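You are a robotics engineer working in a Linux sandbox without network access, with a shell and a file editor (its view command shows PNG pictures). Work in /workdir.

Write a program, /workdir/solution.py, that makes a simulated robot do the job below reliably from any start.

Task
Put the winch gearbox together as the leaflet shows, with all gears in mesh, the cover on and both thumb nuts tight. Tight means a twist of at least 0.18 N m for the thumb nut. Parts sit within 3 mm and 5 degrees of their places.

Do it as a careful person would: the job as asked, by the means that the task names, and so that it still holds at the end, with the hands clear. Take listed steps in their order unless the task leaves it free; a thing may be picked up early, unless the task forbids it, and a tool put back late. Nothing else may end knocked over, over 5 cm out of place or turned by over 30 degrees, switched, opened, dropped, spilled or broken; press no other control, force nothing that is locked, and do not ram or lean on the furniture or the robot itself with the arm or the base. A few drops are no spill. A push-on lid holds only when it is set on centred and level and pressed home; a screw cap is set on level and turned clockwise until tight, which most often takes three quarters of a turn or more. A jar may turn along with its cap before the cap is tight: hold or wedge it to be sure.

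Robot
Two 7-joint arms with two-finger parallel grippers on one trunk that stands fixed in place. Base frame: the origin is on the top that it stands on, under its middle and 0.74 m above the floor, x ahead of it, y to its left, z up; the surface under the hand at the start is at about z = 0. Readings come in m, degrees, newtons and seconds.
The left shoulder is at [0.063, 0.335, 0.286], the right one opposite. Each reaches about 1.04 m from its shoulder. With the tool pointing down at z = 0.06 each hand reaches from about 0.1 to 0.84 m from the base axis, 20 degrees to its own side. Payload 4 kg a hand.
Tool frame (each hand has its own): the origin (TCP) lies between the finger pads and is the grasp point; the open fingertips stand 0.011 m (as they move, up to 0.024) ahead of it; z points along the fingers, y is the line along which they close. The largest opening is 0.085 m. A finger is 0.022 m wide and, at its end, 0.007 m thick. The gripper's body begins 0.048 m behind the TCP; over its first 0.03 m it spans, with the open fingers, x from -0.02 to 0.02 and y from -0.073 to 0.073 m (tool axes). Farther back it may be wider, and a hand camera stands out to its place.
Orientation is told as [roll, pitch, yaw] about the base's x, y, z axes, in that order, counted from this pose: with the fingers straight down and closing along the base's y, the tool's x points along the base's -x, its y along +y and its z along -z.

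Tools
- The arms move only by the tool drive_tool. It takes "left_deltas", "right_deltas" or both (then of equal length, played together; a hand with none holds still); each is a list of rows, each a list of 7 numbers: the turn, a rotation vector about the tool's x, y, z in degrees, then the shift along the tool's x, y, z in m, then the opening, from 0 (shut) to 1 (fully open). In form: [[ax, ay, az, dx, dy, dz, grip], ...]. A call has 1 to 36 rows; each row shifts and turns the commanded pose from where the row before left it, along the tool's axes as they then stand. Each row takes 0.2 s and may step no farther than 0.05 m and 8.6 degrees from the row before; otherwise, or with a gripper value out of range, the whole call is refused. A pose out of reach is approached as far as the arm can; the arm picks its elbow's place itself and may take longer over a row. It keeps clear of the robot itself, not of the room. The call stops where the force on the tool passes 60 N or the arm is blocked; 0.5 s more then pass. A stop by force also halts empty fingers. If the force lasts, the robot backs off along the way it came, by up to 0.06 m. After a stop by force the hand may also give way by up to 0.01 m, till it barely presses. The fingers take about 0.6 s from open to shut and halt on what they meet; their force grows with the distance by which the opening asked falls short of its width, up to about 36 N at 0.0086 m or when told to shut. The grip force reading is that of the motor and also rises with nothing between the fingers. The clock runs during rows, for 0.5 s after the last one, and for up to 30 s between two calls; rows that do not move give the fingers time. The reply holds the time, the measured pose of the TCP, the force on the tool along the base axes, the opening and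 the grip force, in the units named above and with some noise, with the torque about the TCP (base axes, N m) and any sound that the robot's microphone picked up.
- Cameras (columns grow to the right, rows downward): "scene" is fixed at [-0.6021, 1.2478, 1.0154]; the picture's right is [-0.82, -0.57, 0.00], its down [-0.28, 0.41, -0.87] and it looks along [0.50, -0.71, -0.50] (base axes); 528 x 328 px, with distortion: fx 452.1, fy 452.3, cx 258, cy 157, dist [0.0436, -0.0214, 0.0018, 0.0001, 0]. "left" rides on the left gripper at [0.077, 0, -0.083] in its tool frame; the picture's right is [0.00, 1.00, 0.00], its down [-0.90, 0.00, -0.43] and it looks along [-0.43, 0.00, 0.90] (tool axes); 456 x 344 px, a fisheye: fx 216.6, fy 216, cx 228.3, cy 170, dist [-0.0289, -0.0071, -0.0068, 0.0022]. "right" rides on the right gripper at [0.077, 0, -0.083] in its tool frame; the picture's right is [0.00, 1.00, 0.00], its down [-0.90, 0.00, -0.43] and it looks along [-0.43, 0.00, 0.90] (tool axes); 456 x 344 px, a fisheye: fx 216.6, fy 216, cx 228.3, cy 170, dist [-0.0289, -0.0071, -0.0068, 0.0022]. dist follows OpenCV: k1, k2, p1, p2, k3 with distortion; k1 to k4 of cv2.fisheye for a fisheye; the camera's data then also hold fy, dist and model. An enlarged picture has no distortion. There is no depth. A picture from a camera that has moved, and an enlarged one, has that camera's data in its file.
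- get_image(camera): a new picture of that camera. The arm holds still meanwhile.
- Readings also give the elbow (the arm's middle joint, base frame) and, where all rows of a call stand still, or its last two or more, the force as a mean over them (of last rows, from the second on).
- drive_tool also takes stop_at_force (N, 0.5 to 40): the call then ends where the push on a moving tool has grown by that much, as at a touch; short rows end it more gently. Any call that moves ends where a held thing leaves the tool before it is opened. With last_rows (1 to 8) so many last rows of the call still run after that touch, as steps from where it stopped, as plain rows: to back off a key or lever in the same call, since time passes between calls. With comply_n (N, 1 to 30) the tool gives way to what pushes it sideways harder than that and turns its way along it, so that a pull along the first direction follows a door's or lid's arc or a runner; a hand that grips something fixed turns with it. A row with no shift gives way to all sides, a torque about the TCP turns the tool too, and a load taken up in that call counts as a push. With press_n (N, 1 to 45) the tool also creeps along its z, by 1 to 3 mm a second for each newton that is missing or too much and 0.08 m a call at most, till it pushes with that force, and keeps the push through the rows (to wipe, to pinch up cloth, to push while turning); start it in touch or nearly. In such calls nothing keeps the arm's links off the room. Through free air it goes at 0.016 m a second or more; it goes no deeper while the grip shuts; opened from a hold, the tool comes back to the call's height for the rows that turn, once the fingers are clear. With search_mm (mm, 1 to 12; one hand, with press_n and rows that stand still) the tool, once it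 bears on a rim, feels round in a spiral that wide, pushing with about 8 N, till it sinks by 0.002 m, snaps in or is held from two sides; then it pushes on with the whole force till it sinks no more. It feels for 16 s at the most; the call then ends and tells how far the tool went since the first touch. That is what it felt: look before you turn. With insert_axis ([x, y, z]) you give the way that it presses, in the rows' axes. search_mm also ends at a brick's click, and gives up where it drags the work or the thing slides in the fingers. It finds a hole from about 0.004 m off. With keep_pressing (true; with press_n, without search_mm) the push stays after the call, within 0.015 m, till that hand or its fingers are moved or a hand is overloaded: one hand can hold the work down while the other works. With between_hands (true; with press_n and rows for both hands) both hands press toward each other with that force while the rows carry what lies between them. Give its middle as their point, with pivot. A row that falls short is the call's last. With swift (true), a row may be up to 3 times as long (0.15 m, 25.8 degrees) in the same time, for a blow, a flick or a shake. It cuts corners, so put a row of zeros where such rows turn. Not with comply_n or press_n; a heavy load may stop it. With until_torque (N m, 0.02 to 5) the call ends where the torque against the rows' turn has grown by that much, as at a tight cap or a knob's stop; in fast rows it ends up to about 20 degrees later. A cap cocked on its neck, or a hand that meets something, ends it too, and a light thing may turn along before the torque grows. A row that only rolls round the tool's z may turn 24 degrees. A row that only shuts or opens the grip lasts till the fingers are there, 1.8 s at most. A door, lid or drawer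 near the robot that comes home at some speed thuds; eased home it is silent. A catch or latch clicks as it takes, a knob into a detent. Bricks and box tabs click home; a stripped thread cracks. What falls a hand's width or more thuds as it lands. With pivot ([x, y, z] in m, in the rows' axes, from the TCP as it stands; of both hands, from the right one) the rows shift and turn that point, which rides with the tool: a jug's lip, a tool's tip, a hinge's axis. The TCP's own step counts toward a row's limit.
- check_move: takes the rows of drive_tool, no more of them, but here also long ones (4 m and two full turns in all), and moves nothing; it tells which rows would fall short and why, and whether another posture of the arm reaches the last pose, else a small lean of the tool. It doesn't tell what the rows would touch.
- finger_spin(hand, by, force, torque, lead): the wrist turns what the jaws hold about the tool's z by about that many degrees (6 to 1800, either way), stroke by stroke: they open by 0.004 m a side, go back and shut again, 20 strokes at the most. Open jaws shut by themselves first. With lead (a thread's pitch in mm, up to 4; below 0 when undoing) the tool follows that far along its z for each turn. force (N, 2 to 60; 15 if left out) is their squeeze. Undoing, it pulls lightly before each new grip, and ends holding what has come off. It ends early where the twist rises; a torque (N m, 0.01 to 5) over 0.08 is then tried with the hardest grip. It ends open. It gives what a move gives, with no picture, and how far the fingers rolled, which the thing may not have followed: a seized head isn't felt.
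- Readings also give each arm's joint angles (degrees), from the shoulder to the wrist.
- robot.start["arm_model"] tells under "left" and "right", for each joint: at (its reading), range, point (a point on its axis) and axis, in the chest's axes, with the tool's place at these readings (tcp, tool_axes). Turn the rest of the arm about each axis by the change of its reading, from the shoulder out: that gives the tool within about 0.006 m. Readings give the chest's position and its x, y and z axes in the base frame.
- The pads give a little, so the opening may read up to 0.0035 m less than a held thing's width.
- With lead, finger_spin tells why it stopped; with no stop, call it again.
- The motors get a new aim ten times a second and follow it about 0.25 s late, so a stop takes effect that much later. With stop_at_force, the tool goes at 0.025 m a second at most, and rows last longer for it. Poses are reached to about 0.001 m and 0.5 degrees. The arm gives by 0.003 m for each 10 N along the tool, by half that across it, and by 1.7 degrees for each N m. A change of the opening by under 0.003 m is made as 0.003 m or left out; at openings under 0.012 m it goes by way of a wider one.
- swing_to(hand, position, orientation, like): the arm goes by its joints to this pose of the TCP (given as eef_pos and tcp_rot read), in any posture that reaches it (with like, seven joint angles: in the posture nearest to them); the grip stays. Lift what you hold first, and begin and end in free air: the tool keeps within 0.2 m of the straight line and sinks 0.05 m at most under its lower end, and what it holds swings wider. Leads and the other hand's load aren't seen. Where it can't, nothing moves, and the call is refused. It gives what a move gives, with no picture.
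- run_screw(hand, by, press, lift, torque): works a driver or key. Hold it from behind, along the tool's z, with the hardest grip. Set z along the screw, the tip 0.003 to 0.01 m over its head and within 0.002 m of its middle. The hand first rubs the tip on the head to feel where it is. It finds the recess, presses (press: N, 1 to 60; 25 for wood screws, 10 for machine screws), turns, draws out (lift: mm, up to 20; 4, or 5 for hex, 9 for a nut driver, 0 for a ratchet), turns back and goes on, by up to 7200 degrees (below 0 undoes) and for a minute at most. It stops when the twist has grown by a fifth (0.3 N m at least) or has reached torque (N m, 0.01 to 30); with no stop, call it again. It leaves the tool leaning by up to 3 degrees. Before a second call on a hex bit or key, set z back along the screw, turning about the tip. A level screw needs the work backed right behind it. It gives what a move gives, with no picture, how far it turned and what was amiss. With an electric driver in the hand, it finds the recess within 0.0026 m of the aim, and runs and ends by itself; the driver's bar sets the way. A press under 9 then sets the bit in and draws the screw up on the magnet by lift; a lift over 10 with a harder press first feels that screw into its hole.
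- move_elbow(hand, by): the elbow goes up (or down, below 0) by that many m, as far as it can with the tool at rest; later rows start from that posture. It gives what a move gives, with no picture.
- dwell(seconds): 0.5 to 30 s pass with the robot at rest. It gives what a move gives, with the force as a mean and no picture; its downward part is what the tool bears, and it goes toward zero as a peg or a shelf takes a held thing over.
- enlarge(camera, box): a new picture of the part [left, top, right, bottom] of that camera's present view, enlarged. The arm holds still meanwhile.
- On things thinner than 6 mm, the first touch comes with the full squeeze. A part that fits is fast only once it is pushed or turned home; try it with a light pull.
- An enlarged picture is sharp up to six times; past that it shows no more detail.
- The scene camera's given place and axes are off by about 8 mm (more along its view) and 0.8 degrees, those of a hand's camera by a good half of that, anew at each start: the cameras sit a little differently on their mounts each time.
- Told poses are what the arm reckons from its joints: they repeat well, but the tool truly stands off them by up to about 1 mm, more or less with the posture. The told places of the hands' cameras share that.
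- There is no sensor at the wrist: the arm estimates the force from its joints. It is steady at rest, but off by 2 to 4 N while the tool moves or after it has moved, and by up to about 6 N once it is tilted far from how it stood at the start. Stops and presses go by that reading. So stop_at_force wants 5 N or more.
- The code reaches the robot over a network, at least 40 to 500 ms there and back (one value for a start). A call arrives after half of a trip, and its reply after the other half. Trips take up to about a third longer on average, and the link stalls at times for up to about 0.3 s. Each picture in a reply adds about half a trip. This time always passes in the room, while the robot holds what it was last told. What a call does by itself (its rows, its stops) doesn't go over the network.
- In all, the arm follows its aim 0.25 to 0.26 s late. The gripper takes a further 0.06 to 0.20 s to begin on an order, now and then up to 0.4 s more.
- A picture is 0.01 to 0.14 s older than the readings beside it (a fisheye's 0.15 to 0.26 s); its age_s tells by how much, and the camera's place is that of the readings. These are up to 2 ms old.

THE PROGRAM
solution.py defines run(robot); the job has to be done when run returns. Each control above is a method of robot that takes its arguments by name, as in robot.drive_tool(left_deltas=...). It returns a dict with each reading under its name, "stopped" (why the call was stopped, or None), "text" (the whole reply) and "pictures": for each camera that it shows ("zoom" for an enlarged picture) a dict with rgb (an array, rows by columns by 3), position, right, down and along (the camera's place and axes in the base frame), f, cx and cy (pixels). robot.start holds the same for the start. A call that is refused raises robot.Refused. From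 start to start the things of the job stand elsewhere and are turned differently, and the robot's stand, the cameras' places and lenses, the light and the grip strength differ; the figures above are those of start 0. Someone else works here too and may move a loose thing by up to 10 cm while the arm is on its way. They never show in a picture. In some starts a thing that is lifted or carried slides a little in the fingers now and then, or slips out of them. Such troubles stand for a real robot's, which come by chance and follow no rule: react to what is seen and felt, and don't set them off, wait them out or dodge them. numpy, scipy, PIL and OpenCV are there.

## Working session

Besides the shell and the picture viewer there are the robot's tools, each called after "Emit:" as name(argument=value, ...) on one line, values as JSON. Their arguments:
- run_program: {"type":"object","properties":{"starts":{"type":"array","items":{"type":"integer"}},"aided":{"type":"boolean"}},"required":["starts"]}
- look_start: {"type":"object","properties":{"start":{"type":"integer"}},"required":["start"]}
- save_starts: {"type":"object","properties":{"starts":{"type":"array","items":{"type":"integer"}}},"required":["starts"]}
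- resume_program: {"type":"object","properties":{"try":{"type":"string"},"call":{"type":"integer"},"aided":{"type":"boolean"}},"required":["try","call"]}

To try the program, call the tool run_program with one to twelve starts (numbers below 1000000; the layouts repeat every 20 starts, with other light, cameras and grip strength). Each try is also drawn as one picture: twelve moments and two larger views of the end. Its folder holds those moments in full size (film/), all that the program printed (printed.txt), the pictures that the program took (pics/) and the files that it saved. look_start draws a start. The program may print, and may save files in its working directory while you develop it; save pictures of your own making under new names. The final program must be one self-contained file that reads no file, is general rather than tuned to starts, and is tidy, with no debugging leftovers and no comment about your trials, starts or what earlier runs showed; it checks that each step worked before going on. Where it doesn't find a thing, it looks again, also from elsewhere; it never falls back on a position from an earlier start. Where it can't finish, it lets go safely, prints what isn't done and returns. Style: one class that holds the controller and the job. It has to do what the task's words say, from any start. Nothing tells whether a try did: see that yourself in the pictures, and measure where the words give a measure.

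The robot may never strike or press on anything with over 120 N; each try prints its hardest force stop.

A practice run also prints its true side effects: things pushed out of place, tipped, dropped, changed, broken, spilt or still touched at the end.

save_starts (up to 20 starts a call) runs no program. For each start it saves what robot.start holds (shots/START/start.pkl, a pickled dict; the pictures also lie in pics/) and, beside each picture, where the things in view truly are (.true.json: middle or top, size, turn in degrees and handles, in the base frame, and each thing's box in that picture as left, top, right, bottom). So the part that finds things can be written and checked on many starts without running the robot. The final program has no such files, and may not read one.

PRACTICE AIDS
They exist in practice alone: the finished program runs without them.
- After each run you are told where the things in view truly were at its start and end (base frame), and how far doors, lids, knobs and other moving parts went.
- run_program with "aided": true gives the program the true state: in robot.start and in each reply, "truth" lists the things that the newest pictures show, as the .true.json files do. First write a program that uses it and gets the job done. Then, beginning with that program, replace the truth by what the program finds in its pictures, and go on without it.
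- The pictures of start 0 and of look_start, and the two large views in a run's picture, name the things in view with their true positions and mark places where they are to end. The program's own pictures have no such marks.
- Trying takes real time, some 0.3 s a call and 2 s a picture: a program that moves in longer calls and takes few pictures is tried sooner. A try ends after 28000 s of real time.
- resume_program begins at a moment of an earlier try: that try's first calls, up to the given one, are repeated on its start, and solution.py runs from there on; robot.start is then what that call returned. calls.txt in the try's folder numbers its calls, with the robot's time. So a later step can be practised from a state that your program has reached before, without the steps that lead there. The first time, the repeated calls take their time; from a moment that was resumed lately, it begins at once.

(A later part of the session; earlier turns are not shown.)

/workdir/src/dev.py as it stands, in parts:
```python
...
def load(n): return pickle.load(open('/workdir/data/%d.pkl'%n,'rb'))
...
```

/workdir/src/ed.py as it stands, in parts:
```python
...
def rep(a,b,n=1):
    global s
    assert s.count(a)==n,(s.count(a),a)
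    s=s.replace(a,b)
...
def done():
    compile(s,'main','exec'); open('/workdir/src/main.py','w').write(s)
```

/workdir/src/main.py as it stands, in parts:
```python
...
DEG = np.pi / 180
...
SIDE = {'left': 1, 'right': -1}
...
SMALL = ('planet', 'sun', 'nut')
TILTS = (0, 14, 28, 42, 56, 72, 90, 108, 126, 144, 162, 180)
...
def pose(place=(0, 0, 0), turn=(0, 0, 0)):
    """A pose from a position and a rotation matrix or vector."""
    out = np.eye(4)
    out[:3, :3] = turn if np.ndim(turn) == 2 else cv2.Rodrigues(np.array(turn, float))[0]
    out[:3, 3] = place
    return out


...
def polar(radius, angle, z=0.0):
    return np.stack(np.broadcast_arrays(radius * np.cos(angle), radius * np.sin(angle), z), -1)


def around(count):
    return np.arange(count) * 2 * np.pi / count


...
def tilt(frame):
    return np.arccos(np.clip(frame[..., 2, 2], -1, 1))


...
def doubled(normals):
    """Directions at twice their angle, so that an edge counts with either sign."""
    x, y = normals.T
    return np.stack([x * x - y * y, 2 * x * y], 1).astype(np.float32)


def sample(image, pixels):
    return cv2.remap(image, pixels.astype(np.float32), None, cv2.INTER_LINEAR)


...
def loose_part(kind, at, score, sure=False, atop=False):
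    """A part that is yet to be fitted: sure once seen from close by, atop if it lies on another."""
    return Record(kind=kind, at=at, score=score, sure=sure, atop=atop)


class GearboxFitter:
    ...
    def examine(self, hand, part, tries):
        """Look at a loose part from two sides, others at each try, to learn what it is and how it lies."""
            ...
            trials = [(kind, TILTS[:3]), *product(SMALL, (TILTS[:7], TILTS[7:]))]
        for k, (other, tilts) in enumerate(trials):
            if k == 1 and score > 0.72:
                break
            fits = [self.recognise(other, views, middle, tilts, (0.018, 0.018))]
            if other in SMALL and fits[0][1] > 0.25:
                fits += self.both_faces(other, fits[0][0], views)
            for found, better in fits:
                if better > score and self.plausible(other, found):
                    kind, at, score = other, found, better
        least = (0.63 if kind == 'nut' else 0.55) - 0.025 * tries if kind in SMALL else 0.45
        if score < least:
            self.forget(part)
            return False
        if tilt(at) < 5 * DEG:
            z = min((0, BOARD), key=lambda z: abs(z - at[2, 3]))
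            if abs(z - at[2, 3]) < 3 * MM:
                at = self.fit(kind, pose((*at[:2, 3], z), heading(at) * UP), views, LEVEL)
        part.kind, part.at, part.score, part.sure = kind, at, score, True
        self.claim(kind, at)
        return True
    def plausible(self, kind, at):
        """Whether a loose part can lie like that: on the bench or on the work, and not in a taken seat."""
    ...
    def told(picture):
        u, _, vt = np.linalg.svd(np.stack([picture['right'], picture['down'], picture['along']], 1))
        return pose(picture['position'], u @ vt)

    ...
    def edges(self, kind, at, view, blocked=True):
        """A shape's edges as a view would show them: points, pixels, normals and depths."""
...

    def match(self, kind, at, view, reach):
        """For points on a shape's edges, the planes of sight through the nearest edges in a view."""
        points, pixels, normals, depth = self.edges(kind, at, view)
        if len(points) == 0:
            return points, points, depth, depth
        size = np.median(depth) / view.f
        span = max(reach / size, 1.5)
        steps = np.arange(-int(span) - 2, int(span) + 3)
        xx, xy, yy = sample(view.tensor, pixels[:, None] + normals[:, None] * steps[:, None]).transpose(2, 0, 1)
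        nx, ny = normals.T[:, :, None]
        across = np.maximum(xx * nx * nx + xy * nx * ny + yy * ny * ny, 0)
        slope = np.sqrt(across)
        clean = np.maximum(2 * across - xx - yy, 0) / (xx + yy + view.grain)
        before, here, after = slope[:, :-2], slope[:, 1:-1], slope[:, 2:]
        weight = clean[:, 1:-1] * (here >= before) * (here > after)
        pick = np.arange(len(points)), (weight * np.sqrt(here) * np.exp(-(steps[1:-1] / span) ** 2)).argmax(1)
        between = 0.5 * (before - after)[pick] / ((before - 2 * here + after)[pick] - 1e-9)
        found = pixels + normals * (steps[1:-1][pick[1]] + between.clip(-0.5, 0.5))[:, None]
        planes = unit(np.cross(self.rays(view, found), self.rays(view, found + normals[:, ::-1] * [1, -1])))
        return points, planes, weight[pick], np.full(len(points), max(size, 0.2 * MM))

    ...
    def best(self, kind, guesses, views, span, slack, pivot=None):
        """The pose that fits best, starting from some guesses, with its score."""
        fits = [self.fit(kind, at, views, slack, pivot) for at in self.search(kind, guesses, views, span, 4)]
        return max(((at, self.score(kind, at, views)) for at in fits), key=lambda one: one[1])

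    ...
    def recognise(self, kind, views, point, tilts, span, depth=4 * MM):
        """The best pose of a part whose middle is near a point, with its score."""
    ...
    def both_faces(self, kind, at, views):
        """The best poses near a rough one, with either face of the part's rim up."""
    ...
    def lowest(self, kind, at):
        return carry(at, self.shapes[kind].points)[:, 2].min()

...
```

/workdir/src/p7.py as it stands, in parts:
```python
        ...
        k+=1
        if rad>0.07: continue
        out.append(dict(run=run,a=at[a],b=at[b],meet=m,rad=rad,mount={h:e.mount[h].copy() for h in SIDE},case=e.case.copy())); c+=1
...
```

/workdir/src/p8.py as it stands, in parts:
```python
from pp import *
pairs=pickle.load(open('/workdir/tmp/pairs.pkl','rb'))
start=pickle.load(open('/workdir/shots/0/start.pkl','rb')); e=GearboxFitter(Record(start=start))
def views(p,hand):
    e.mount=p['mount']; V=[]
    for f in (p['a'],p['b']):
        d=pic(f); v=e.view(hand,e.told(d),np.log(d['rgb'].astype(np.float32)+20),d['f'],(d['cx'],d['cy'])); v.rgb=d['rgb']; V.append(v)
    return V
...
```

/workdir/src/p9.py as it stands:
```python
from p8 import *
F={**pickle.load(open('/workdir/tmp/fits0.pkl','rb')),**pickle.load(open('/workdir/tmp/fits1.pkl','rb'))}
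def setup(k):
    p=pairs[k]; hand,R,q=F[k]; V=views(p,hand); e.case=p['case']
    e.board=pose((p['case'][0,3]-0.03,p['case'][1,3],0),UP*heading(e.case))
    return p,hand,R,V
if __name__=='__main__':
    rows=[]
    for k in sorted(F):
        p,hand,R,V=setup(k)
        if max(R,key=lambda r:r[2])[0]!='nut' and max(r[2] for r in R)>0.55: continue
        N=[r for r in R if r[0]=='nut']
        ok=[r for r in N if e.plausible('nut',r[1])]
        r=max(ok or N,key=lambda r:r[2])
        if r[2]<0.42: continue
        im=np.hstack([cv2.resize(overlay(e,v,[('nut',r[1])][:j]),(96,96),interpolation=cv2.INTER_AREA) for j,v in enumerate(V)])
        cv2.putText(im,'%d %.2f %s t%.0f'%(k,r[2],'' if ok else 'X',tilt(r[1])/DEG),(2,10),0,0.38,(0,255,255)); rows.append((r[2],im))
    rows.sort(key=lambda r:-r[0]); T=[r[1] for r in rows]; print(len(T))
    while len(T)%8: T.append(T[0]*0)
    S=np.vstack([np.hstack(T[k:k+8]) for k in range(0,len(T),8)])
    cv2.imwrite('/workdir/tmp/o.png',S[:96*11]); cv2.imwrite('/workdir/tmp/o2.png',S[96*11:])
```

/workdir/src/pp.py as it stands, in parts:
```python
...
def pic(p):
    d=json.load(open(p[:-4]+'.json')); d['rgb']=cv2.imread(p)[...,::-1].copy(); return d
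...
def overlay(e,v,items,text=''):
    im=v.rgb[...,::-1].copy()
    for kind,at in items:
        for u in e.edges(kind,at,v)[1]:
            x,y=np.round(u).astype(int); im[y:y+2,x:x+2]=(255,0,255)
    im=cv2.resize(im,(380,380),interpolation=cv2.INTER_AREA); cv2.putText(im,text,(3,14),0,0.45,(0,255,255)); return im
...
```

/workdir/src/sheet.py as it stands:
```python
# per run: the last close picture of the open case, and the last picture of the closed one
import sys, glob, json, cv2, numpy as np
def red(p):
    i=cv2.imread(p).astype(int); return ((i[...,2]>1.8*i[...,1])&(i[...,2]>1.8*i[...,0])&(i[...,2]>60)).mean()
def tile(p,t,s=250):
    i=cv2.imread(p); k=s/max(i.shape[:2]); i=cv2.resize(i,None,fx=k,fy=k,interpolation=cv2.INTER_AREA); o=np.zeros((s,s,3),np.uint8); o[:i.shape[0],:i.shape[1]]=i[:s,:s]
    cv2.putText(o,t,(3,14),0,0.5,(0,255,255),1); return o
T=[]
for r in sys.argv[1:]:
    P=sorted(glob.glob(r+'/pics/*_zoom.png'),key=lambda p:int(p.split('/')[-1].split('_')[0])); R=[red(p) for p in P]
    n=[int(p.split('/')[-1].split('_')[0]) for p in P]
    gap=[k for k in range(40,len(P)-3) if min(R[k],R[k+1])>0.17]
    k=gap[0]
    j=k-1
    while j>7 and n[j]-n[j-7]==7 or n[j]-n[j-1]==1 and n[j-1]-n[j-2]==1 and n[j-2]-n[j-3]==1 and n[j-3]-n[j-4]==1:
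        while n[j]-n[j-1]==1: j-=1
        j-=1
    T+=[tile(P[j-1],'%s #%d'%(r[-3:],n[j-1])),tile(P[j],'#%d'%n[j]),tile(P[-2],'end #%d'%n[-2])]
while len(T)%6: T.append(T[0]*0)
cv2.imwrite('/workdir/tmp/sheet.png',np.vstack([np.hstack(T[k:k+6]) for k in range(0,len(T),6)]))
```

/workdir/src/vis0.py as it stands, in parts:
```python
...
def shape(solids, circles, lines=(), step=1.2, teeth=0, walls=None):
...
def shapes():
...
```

```bash
cd /workdir/src && cat ed.py && python3 - <<'E'
from ed import *
rep("""                if better > score and self.plausible(other, found):
                    kind, at, score = other, found, better
        least = (0.63 if kind == 'nut' else 0.55) - 0.025 * tries if kind in SMALL else 0.45
        if score < least:
""","""                if better > score and self.plausible(other, found) and self.all_round(other, found, views):
                    kind, at, score = other, found, better
        if score < (0.55 - 0.025 * tries if kind in SMALL else 0.45):
""")
rep("""    def match(self, kind, at, view, reach):
""","""    def all_round(self, kind, at, views):
        \"\"\"Whether a shape's edges show in every direction, which the straight edge of another thing can't mimic.\"\"\"
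        weakest = 0.0
        for view in views:
            _, pixels, normals, _ = self.edges(kind, at, view)
            if len(pixels):
                agreement = (sample(view.field, pixels[None])[0] * doubled(normals)).sum(1)
                weights = 1.001 + doubled(normals) @ polar(1, around(12))[:, :2].T
                weakest += (agreement @ weights / weights.sum(0)).min() / len(views)
        return weakest > 0.18

    def match(self, kind, at, view, reach):
""")
done()
E
cat > p11.py <<'E'
from p9 import *
todo=[k for k in sorted(F) if max(r[2] for r in F[k][1])<0.7 and (not pairs[k]['run'].endswith('219') or k in (191,192,193,211,212,229,197,254,202,231,313))]
def weak(kind,at,V):
    out=[]
    for v in V:
        _,px,nm,_=e.edges(kind,at,v); d=doubled(nm); a=(sample(v.field,px[None])[0]*d).sum(1); w=1+d@polar(1,around(12))[:,:2].T
        out.append((a@w/w.sum(0)).min())
    return np.round(out,2)
e.look_over=lambda *a:None; e.claim=lambda *a:None
res={}
for k in todo[int(sys.argv[1])::2]:
    p,_,R,V=setup(k); best=None
    for hand in SIDE:
        V=views(p,hand); it=iter(V); e.look=lambda *a:next(it)
        mid=p['meet'][hand][0].copy()
        if mid[2]<0:
            import p7ray; o,r=p7ray.ray(e,pic(p['a']),hand); mid=o+r*(0.01-o[2])/r[2]
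        kind=min(SMALL,key=lambda kind:abs(e.shapes[kind].radius+0.03-p['rad']))
        part=loose_part(kind,pose(mid-e.shapes[kind].middle),0.5)
        ok=e.examine(hand,part,8)
        if ok and (best is None or part.score>best[1].score): best=(hand,part,V)
    if best:
        hand,part,V=best
        print(k,p['run'][9:],os.path.basename(p['a'])[:4],hand,part.kind,'%.2f tilt %.0f'%(part.score,tilt(part.at)/DEG),np.round(part.at[:3,3],3),weak(part.kind,part.at,V),flush=True)
        im=np.hstack([cv2.resize(overlay(e,v,[(part.kind,part.at)][:j]),(128,128),interpolation=cv2.INTER_AREA) for j,v in enumerate(V)]); t='%d %s %.2f t%.0f'%(k,part.kind,part.score,tilt(part.at)/DEG)
    else:
        print(k,'none',flush=True); im=np.hstack([cv2.resize(v.rgb[...,::-1],(128,128),interpolation=cv2.INTER_AREA) for v in V]); t='%d none'%k
    cv2.putText(im,t,(2,11),0,0.42,(0,255,255)); cv2.imwrite('/workdir/tmp/ex_%03d.png'%k,im)
E
cat > p7ray.py <<'E'
import numpy as np
def ray(e,d,hand):
    c=e.told(d)@e.mount[hand]; h,w=d['rgb'].shape[:2]; r=c[:3,:3]@[(w/2-d['cx'])/d['f'],(h/2-d['cy'])/d['f'],1]
    return c[:3,3],r/np.linalg.norm(r)
E
rm -f ../tmp/ex_*.png; (timeout 570 python3 p11.py 0 > ../tmp/p11a.txt 2>&1 &) ; time timeout 570 python3 p11.py 1 > ../tmp/p11b.txt 2>&1; sleep 5; sort -n ../tmp/p11a.txt ../tmp/p11b.txt
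```

```text
s=open('/workdir/src/main.py').read()
def rep(a,b,n=1):
    global s
    assert s.count(a)==n,(s.count(a),a)
    s=s.replace(a,b)
def block(start,end,new):
    global s
    assert s.count(start)==1,(s.count(start),start)
    i=s.index(start); j=s.index(end,i)
    s=s[:i]+new+s[j:]
def done():
    compile(s,'main','exec'); open('/workdir/src/main.py','w').write(s)
3 200 171_ right sun 0.73 tilt 0 [ 0.184 -0.071  0.012] [0.75 0.65]
6 none
7 none
8 200 371_ right nut 0.68 tilt 53 [0.173 0.003 0.007] [0.67 0.6 ]
16 201 396_ left nut 0.73 tilt 0 [ 0.181 -0.222  0.012] [0.75 0.44]
20 202 144_ right planet 0.75 tilt 27 [0.173 0.139 0.01 ] [0.73 0.71]
21 202 172_ right sun 0.73 tilt 27 [ 0.17  -0.063  0.009] [0.67 0.75]
24 202 337_ right nut 0.84 tilt 0 [ 0.184 -0.385  0.012] [0.83 0.45]
30 203 223_ left planet 0.76 tilt 33 [0.447 0.285 0.012] [0.77 0.69]
31 203 250_ right sun 0.63 tilt 28 [0.168 0.019 0.008] [0.58 0.61]
32 none
33 none
34 none
35 none
36 none
37 none
38 203 346_ left sun 0.51 tilt 92 [0.077 0.047 0.018] [0.45 0.47]
43 203 589_ left nut 0.65 tilt 179 [ 0.228 -0.233  0.027] [0.6 0.6]
44 203 607_ left nut 0.62 tilt 91 [0.248 0.098 0.027] [0.57 0.28]
45 203 642_ left nut 0.64 tilt 92 [0.248 0.097 0.028] [0.6  0.31]
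49 204 146_ right planet 0.73 tilt 26 [0.171 0.152 0.009] [0.69 0.74]
50 204 173_ right sun 0.72 tilt 0 [ 0.197 -0.267  0.012] [0.65 0.67]
52 204 248_ right nut 0.56 tilt 7 [ 0.131 -0.421  0.001] [0.39 0.7 ]
53 204 284_ right nut 0.68 tilt 0 [ 0.132 -0.421  0.   ] [0.72 0.37]
59 205 212_ left planet 0.84 tilt 0 [0.414 0.319 0.012] [0.84 0.81]
60 205 238_ left sun 0.68 tilt 0 [ 0.134 -0.183  0.   ] [0.35 0.78]
72 206 372_ left sun 0.79 tilt 0 [0.233 0.164 0.012] [0.77 0.79]
74 206 511_ left nut 0.91 tilt 0 [ 0.127 -0.172  0.   ] [0.42 0.92]
82 207 385_ right nut 0.70 tilt 0 [ 0.152 -0.349  0.   ] [0.61 0.66]
93 209 118_ right planet 0.77 tilt 20 [0.162 0.112 0.008] [0.74 0.79]
94 209 147_ left planet 0.83 tilt 28 [0.451 0.185 0.011] [0.79 0.82]
114 211 163_ right planet 0.76 tilt 29 [0.124 0.201 0.008] [0.74 0.76]
116 211 214_ left sun 0.77 tilt 0 [0.127 0.074 0.012] [0.61 0.72]
119 211 374_ left nut 0.87 tilt 0 [ 0.095 -0.158  0.   ] [0.77 0.83]
131 213 176_ right planet 0.72 tilt 18 [0.161 0.127 0.007] [0.7  0.68]
132 213 205_ left sun 0.80 tilt 0 [ 0.158 -0.215  0.   ] [0.79 0.78]
133 213 262_ right nut 0.81 tilt 0 [ 0.18  -0.144  0.012] [0.82 0.77]
138 214 143_ left planet 0.79 tilt 26 [0.342 0.225 0.009] [0.74 0.79]
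146 215 150_ left planet 0.83 tilt 0 [ 0.142 -0.217  0.   ] [0.84 0.81]
148 215 206_ right sun 0.66 tilt 25 [0.166 0.135 0.007] [0.65 0.61]
149 215 241_ left sun 0.75 tilt 0 [0.161 0.13  0.   ] [0.72 0.68]
154 none
165 217 176_ right planet 0.75 tilt 26 [0.171 0.039 0.008] [0.74 0.75]
174 218 113_ right planet 0.85 tilt 26 [0.225 0.175 0.01 ] [0.85 0.85]
176 218 160_ right planet 0.77 tilt 17 [0.109 0.06  0.006] [0.7  0.78]
180 218 281_ left nut 0.66 tilt 179 [ 0.093 -0.161  0.015] [0.57 0.65]
183 218 404_ right nut 0.83 tilt 0 [ 0.091 -0.435  0.   ] [0.79 0.78]
191 219 356_ right nut 0.60 tilt 0 [ 0.155 -0.299  0.   ] [0.4 0.5]
192 219 390_ right nut 0.61 tilt 0 [ 0.154 -0.299  0.   ] [0.26 0.79]
193 219 461_ left nut 0.59 tilt 177 [ 0.125 -0.347  0.014] [0.52 0.54]
197 none
202 none
211 219 622_ right nut 0.53 tilt 173 [ 0.125 -0.347  0.015] [0.54 0.5 ]
212 219 655_ right nut 0.50 tilt 178 [ 0.125 -0.348  0.014] [0.43 0.5 ]
229 none
231 219 805_ right nut 0.48 tilt 5 [ 0.126 -0.349 -0.003] [0.18 0.55]
254 none
313 219 1364 right nut 0.49 tilt 177 [ 0.126 -0.348  0.015] [0.39 0.5 ]
331 223 146_ left planet 0.84 tilt 0 [0.444 0.287 0.012] [0.85 0.82]
332 223 175_ right sun 0.62 tilt 28 [0.17  0.018 0.008] [0.59 0.57]
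336 223 404_ left nut 0.79 tilt 0 [ 0.106 -0.187  0.   ] [0.69 0.79]
338 none
349 231 164_ right planet 0.73 tilt 29 [0.124 0.201 0.01 ] [0.69 0.74]
351 231 216_ right sun 0.78 tilt 0 [0.129 0.075 0.012] [0.79 0.73]
354 231 339_ right nut 0.68 tilt 178 [ 0.063 -0.139  0.013] [0.5 0.7]
355 231 357_ right nut 0.82 tilt 0 [ 0.322 -0.18   0.012] [0.82 0.73]
359 238 113_ right planet 0.81 tilt 17 [0.109 0.062 0.005] [0.78 0.81]
360 238 133_ right planet 0.78 tilt 0 [0.186 0.02  0.012] [0.82 0.56]
361 238 160_ right planet 0.85 tilt 26 [0.225 0.176 0.01 ] [0.86 0.82]
364 238 225_ right sun 0.79 tilt 0 [ 0.186 -0.039  0.012] [0.78 0.73]
365 238 283_ right nut 0.86 tilt 0 [ 0.092 -0.433  0.   ] [0.79 0.87]
368 none
real	5m56.955s
user	5m50.508s
sys	0m2.929s
```

```bash
cd /workdir/src && python3 - <<'E'
import cv2,glob,numpy as np
T=[cv2.imread(p) for p in sorted(glob.glob('../tmp/ex_*.png')) if int(p[-7:-4]) in (6,7,32,33,34,35,36,37,38,154,197,202,229,254,338,368,231,44,8,191,211,31,332,148)]
while len(T)%6: T.append(T[0]*0)
cv2.imwrite('../tmp/o.png',np.vstack([np.hstack(T[k:k+6]) for k in range(0,len(T),6)]))
E
```

```text
(no output)
```

View /workdir/tmp/o.png

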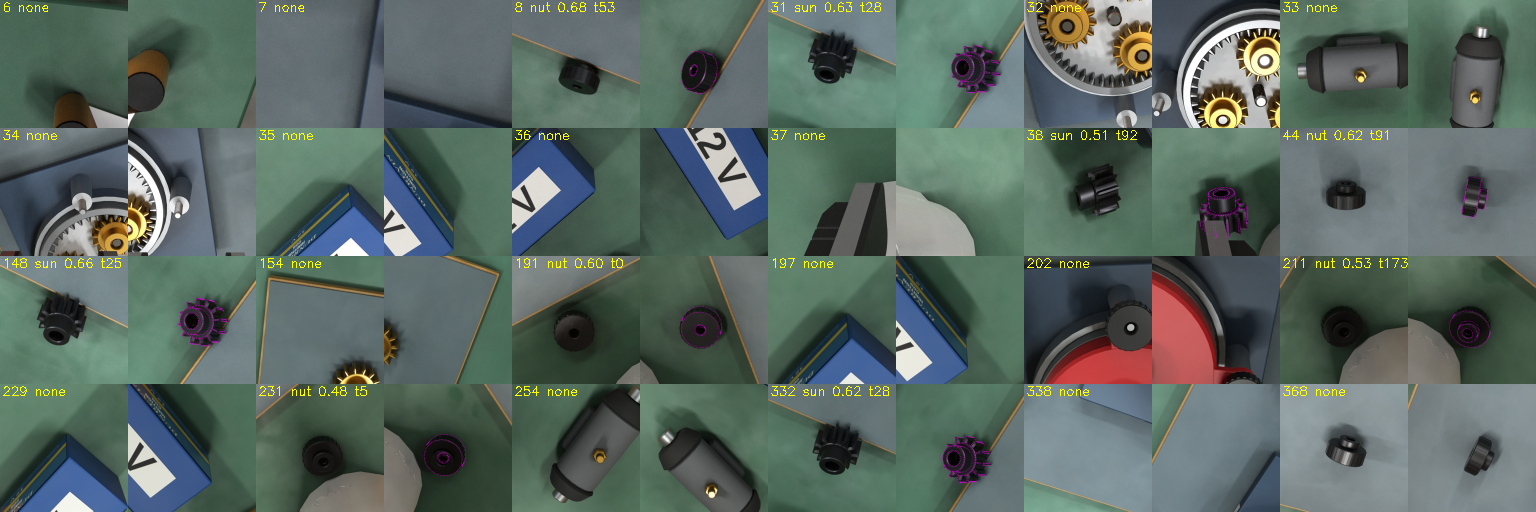

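```bash
cd /workdir/src && cat > p12.py <<'E'
from p9 import *
import p7ray
def weak(kind,at,V):
    out=[]
    for v in V:
        _,px,nm,_=e.edges(kind,at,v); d=doubled(nm); a=(sample(v.field,px[None])[0]*d).sum(1); w=1+d@polar(1,around(12))[:,:2].T
        out.append((a@w/w.sum(0)).min())
    return np.round(out,2)
for k in (368,):
    p,_,R,V=setup(k); print(p['a'],p['meet'])
    for hand in SIDE:
        V=views(p,hand); o,r=p7ray.ray(e,pic(p['a']),hand)
        for mid in (p['meet'][hand][0],o+r*(0.02-o[2])/r[2]):
            for tilts in (TILTS[:7],TILTS[7:]):
                f=e.recognise('nut',V,mid,tilts,(0.018,0.018))
                for at,s in [f]+e.both_faces('nut',f[0],V): print(hand,np.round(mid,3),'%.2f t%.0f'%(s,tilt(at)/DEG),np.round(at[:3,3],3),e.plausible('nut',at),round(e.lowest('nut',at),4),weak('nut',at,V))
E
python3 p12.py; python3 all.py ../runs/028_start238 395 480 150 ../tmp/o.png
```

```text
/workdir/runs/028_start238/pics/404_zoom.png {'left': (array([ 0.18329904, -0.03980303, -0.01741589]), np.float64(0.0007804897701497276)), 'right': (array([ 0.18409133, -0.03898375,  0.0025447 ]), np.float64(0.0010726204097221176))}
left [ 0.183 -0.04  -0.017] 0.36 t13 [ 0.193 -0.038 -0.014] False -0.0151 [0.25 0.34]
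left [ 0.183 -0.04  -0.017] 0.36 t9 [ 0.19  -0.037 -0.014] False -0.0145 [0.3  0.25]
left [ 0.183 -0.04  -0.017] 0.27 t154 [ 0.189 -0.031  0.004] False -0.0148 [0.21 0.16]
left [ 0.183 -0.04  -0.017] 0.38 t146 [ 0.19  -0.037 -0.009] False -0.0284 [0.28 0.19]
left [ 0.183 -0.04  -0.017] 0.38 t146 [ 0.19  -0.037 -0.009] False -0.0283 [0.28 0.19]
left [ 0.183 -0.04  -0.017] 0.28 t45 [ 0.199 -0.041 -0.022] False -0.0275 [0.17 0.13]
left [ 0.194 -0.035  0.02 ] 0.56 t91 [ 0.199 -0.039  0.008] False -0.0062 [0.34 0.6 ]
left [ 0.194 -0.035  0.02 ] 0.56 t91 [ 0.199 -0.039  0.008] False -0.0064 [0.39 0.61]
left [ 0.194 -0.035  0.02 ] 0.43 t84 [ 0.179 -0.038  0.009] False -0.0038 [0.28 0.33]
left [ 0.194 -0.035  0.02 ] 0.35 t147 [ 0.186 -0.035  0.02 ] False 0.0 [0.32 0.19]
left [ 0.194 -0.035  0.02 ] 0.34 t147 [ 0.186 -0.035  0.02 ] False -0.0001 [0.29 0.18]
left [ 0.194 -0.035  0.02 ] 0.31 t49 [ 0.197 -0.039  0.004] False -0.0026 [0.28 0.18]
right [ 0.184 -0.039  0.003] 0.36 t13 [ 0.19  -0.033  0.006] False 0.0044 [0.26 0.28]
right [ 0.184 -0.039  0.003] 0.39 t21 [ 0.19  -0.032  0.006] False 0.0035 [0.34 0.27]
right [ 0.184 -0.039  0.003] 0.34 t162 [ 0.193 -0.037  0.022] False 0.0037 [0.3  0.22]
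right [ 0.184 -0.039  0.003] 0.39 t148 [ 0.189 -0.039  0.009] False -0.0108 [0.31 0.27]
right [ 0.184 -0.039  0.003] 0.40 t148 [ 0.189 -0.039  0.009] False -0.0108 [0.32 0.27]
right [ 0.184 -0.039  0.003] 0.36 t26 [ 0.196 -0.04  -0.007] False -0.0098 [0.2  0.33]
right [ 0.19  -0.036  0.02 ] 0.68 t92 [ 0.199 -0.038  0.026] True 0.0122 [0.55 0.67]
right [ 0.19  -0.036  0.02 ] 0.73 t89 [ 0.199 -0.038  0.025] True 0.0107 [0.59 0.84]
right [ 0.19  -0.036  0.02 ] 0.49 t84 [ 0.179 -0.038  0.025] True 0.0116 [0.29 0.42]
right [ 0.19  -0.036  0.02 ] 0.41 t146 [ 0.19  -0.039  0.01 ] False -0.0099 [0.32 0.29]
right [ 0.19  -0.036  0.02 ] 0.40 t147 [ 0.19  -0.039  0.01 ] False -0.0101 [0.32 0.29]
right [ 0.19  -0.036  0.02 ] 0.36 t30 [ 0.197 -0.04  -0.006] False -0.0092 [0.18 0.34]
```

View /workdir/tmp/o.png

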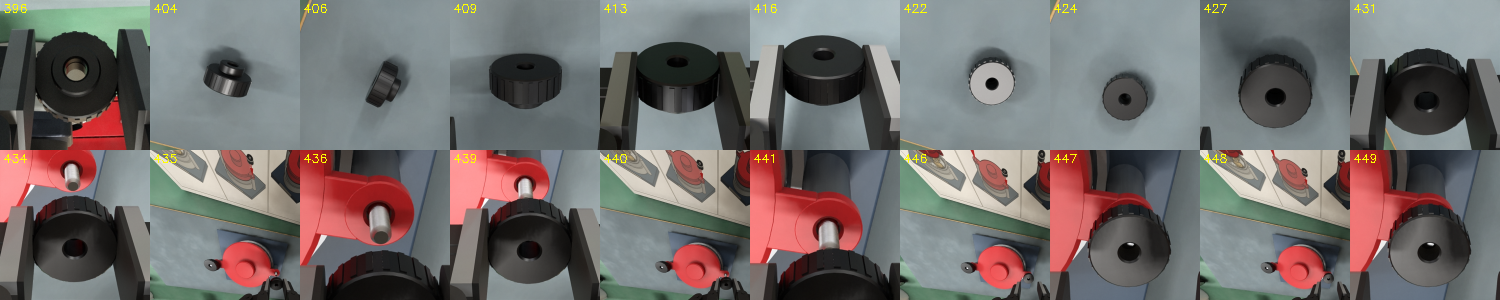

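```bash
cd /workdir/src && sed -e 's/if rad>0.07: continue/if rad<=0.07: continue/; s#tmp/pairs.pkl#tmp/pairsL.pkl#' p7.py > p7L.py && python3 p7L.py | tail -1 && cat > p13.py <<'E'
from p8 import *
import p7ray
pairs=pickle.load(open('/workdir/tmp/pairsL.pkl','rb'))
def weak(kind,at,V):
    out=[]
    for v in V:
        _,px,nm,_=e.edges(kind,at,v); d=doubled(nm); a=(sample(v.field,px[None])[0]*d).sum(1); w=1+d@polar(1,around(12))[:,:2].T
        out.append((a@w/w.sum(0)).min())
    return np.round(out,2)
for p in pairs[int(sys.argv[1])::2]:
    R=[]
    for hand in SIDE:
        V=views(p,hand); o,r=p7ray.ray(e,pic(p['a']),hand); mid=o+r*(0.022-o[2])/r[2]
        for kind in ('ring','cover'):
            at,s=e.recognise(kind,V,mid,(0,7),(0.024,0.018)); R.append((s,kind,hand,at,V))
    s,kind,hand,at,V=max(R,key=lambda r:r[0]); print(p['run'],os.path.basename(p['a'])[:4],hand,kind,'%.2f t%.0f'%(s,tilt(at)/DEG),weak(kind,at,V),e.all_round(kind,at,V),flush=True)
E
(timeout 450 python3 p13.py 0 > ../tmp/p13a.txt 2>&1 &) ; time timeout 450 python3 p13.py 1 > ../tmp/p13b.txt 2>&1; sleep 8; sort ../tmp/p13a.txt ../tmp/p13b.txt; cd ..; python3 src/sheet.py runs/028_*
```

```text
60

                                                                                                                                   ~~~~^^^^^^^^^^^
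                                                    ~~~~~~^^^^^^^^^^^^^^^^^^
    _,px,nm,_=e.edges(kind,at,v); d=doubled(nm); a=(sample(v.field,px[None])[0]*d).sum(1); w=1+d@polar(1,around(12))[:,:2].T
    s,kind,hand,at,V=max(R,key=lambda r:r[0]); print(p['run'],os.path.basename(p['a'])[:4],hand,kind,'%.2f t%.0f'%(s,tilt(at)/DEG),weak(kind,at,V),e.all_round(kind,at,V),flush=True)
  File "/workdir/src/p13.py", line 16, in <module>
  File "/workdir/src/p13.py", line 7, in weak
  File "main", line 97, in sample
027_start200 058_ left ring 0.88 t1 [0.86 0.89] True
027_start200 196_ right cover 0.75 t0 [0.68 0.68] True
027_start201 058_ left ring 0.86 t1 [0.84 0.86] True
027_start201 095_ right ring 0.82 t0 [0.84 0.75] True
027_start201 281_ right cover 0.84 t0 [0.8  0.76] True
027_start202 058_ left ring 0.80 t0 [0.79 0.77] True
027_start202 219_ right cover 0.85 t0 [0.78 0.76] True
027_start203 056_ left ring 0.85 t0 [0.84 0.83] True
027_start203 284_ left cover 0.14 t7 [0.08 0.15] False
027_start203 390_ right cover 0.83 t0 [0.76 0.76] True
027_start204 057_ right ring 0.76 t0 [0.79 0.66] True
027_start204 217_ right cover 0.81 t0 [0.74 0.75] True
027_start205 056_ left ring 0.81 t1 [0.79 0.8 ] True
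027_start205 093_ right ring 0.78 t0 [0.8  0.72] True
027_start205 264_ right cover 0.83 t0 [0.75 0.77] True
027_start206 056_ left ring 0.86 t1 [0.87 0.84] True
027_start206 093_ right ring 0.80 t0 [0.84 0.72] True
027_start206 397_ right cover 0.85 t0 [0.75 0.79] True
027_start207 059_ left ring 0.85 t0 [0.85 0.84] True
027_start207 278_ right cover 0.79 t0 [0.72 0.71] True
027_start208 058_ left ring 0.83 t0 [0.83 0.81] True
027_start208 110_ right ring 0.84 t7 [0.83 0.84] True
027_start208 141_ left ring 0.84 t0 [0.83 0.81] True
027_start208 275_ right cover 0.84 t0 [0.74 0.77] True
027_start209 058_ right ring 0.81 t0 [0.84 0.74] True
027_start209 233_ right cover 0.84 t0 [0.77 0.74] True
027_start210 055_ right ring 0.76 t0 [0.82 0.66] True
027_start210 249_ right cover 0.78 t0 [0.69 0.73] True
027_start211 058_ left ring 0.84 t0 [0.86 0.8 ] True
027_start211 260_ right cover 0.83 t1 [0.81 0.7 ] True
028_start212 053_ right ring 0.81 t1 [0.84 0.75] True
028_start212 192_ right cover 0.86 t1 [0.8  0.75] True
028_start213 057_ right ring 0.82 t0 [0.84 0.75] True
028_start213 231_ right cover 0.83 t0 [0.75 0.75] True
028_start214 057_ right ring 0.80 t0 [0.83 0.74] True
028_start214 215_ right cover 0.83 t0 [0.74 0.77] True
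028_start215 055_ right ring 0.80 t0 [0.83 0.72] True
028_start215 268_ right cover 0.82 t0 [0.73 0.74] True
028_start216 056_ right ring 0.81 t0 [0.81 0.78] True
028_start216 265_ right cover 0.86 t0 [0.77 0.82] True
028_start217 057_ left ring 0.90 t1 [0.9  0.88] True
028_start217 091_ right ring 0.79 t1 [0.84 0.71] True
028_start217 267_ right cover 0.83 t0 [0.75 0.76] True
028_start218 054_ right ring 0.79 t0 [0.82 0.74] True
028_start218 249_ right cover 0.84 t0 [0.76 0.78] True
028_start219 056_ right ring 0.75 t1 [0.8  0.65] True
028_start219 243_ right cover 0.85 t0 [0.81 0.75] True
028_start219 492_ left cover 0.08 t5 [-0.01  0.02] False
028_start219 543_ left cover 0.16 t3 [0.1  0.03] False
028_start219 559_ left cover 0.10 t3 [0.   0.03] False
028_start219 731_ right cover 0.10 t5 [0.01 0.04] False
028_start223 058_ left ring 0.85 t0 [0.85 0.84] True
028_start226 058_ left ring 0.83 t1 [0.83 0.81] True
028_start231 059_ left ring 0.87 t0 [0.85 0.86] True
028_start238 054_ right ring 0.87 t0 [0.86 0.84] True
Traceback (most recent call last):
cv2.error: OpenCV(4.12.0) /io/opencv/modules/imgproc/src/imgwarp.cpp:1703: error: (-215:Assertion failed) !_map1.empty() in function 'remap'
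real	0m34.199s
user	0m33.569s
sys	0m0.421s
```

View /workdir/tmp/sheet.png

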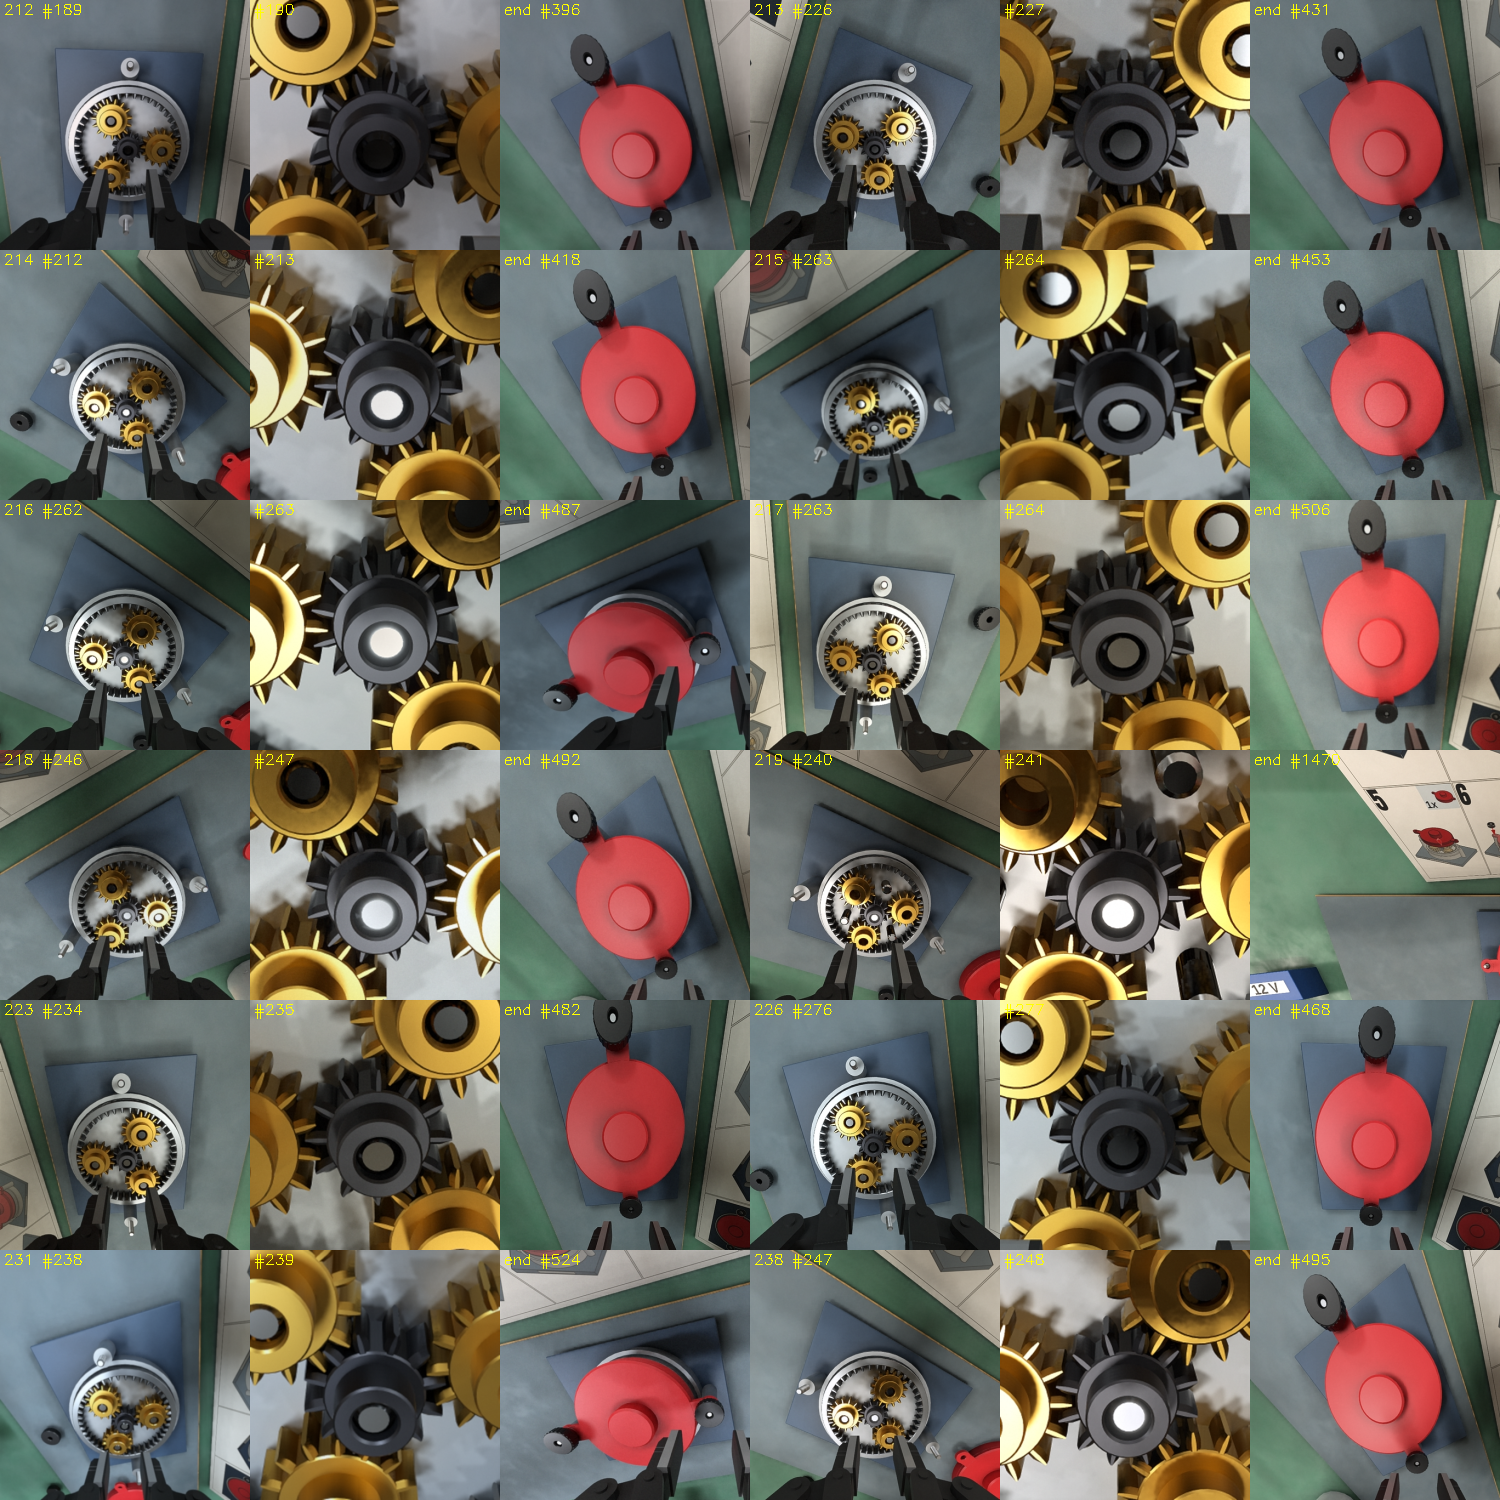

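```bash
cd /workdir && cp src/main.py src/main_v8.py && cp src/main.py solution.py && python3 -m pyflakes solution.py 2>&1 | head; awk 'length>120{print FILENAME": "FNR": "length}' solution.py; grep -nE "open\(|print\(|imwrite|pickle|truth|#" solution.py; python3 -c "import solution"; diff src/main_v7.py solution.py
```

```text
python3.13: No module named pyflakes
21:OPENING = 0.085     # of the fingers, at the most
22:TIP = 0.023         # from the TCP to the fingertips
23:WRIST = 0.31        # from the TCP back to the wrist
24:BOARD = 0.012       # the top of the board
25:LEAD = 0.001        # of the studs' thread
26:CARRY = 0.15        # the lowest TCP height for crossing the bench
27:POSTURE = [-13, 4, 25, 98, 0, 78, 38]   # the joint angles of a parked arm
30:# A slack tells how far a fit may shift and turn a shape, along and about x, y and z.
228:    # ---------------------------------------------------------------- the job
240:            print(f'Stopped: {trouble}. Not done: {", ".join(seat.name for seat in todo)}.')
547:    # ---------------------------------------------------------------- finding things
612:        # Only the three planet pins tell the case from one that is turned half round.
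839:    # ---------------------------------------------------------------- pictures
935:    # ---------------------------------------------------------------- fitting shapes to pictures
1102:    # ---------------------------------------------------------------- planning
1255:    # ---------------------------------------------------------------- moving
611a612,614
>         # Only the three planet pins tell the case from one that is turned half round.
>         at = max(at, at @ spin(np.pi), key=lambda one: self.score('case', one, views))
>         at = self.fit('case', at, views, slack)
772c775
<                 if better > score and self.plausible(other, found):
---
>                 if better > score and self.plausible(other, found) and self.all_round(other, found, views):
774,775c777
<         least = (0.63 if kind == 'nut' else 0.55) - 0.025 * tries if kind in SMALL else 0.45
<         if score < least:
---
>         if score < (0.55 - 0.025 * tries if kind in SMALL else 0.45):
980a983,993
> 
>     def all_round(self, kind, at, views):
>         """Whether a shape's edges show in every direction, which the straight edge of another thing can't mimic."""
>         weakest = 0.0
>         for view in views:
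>             _, pixels, normals, _ = self.edges(kind, at, view)
>             if len(pixels):
>                 agreement = (sample(view.field, pixels[None])[0] * doubled(normals)).sum(1)
>                 weights = 1.001 + doubled(normals) @ polar(1, around(12))[:, :2].T
>                 weakest += (agreement @ weights / weights.sum(0)).min() / len(views)
>         return weakest > 0.18
```

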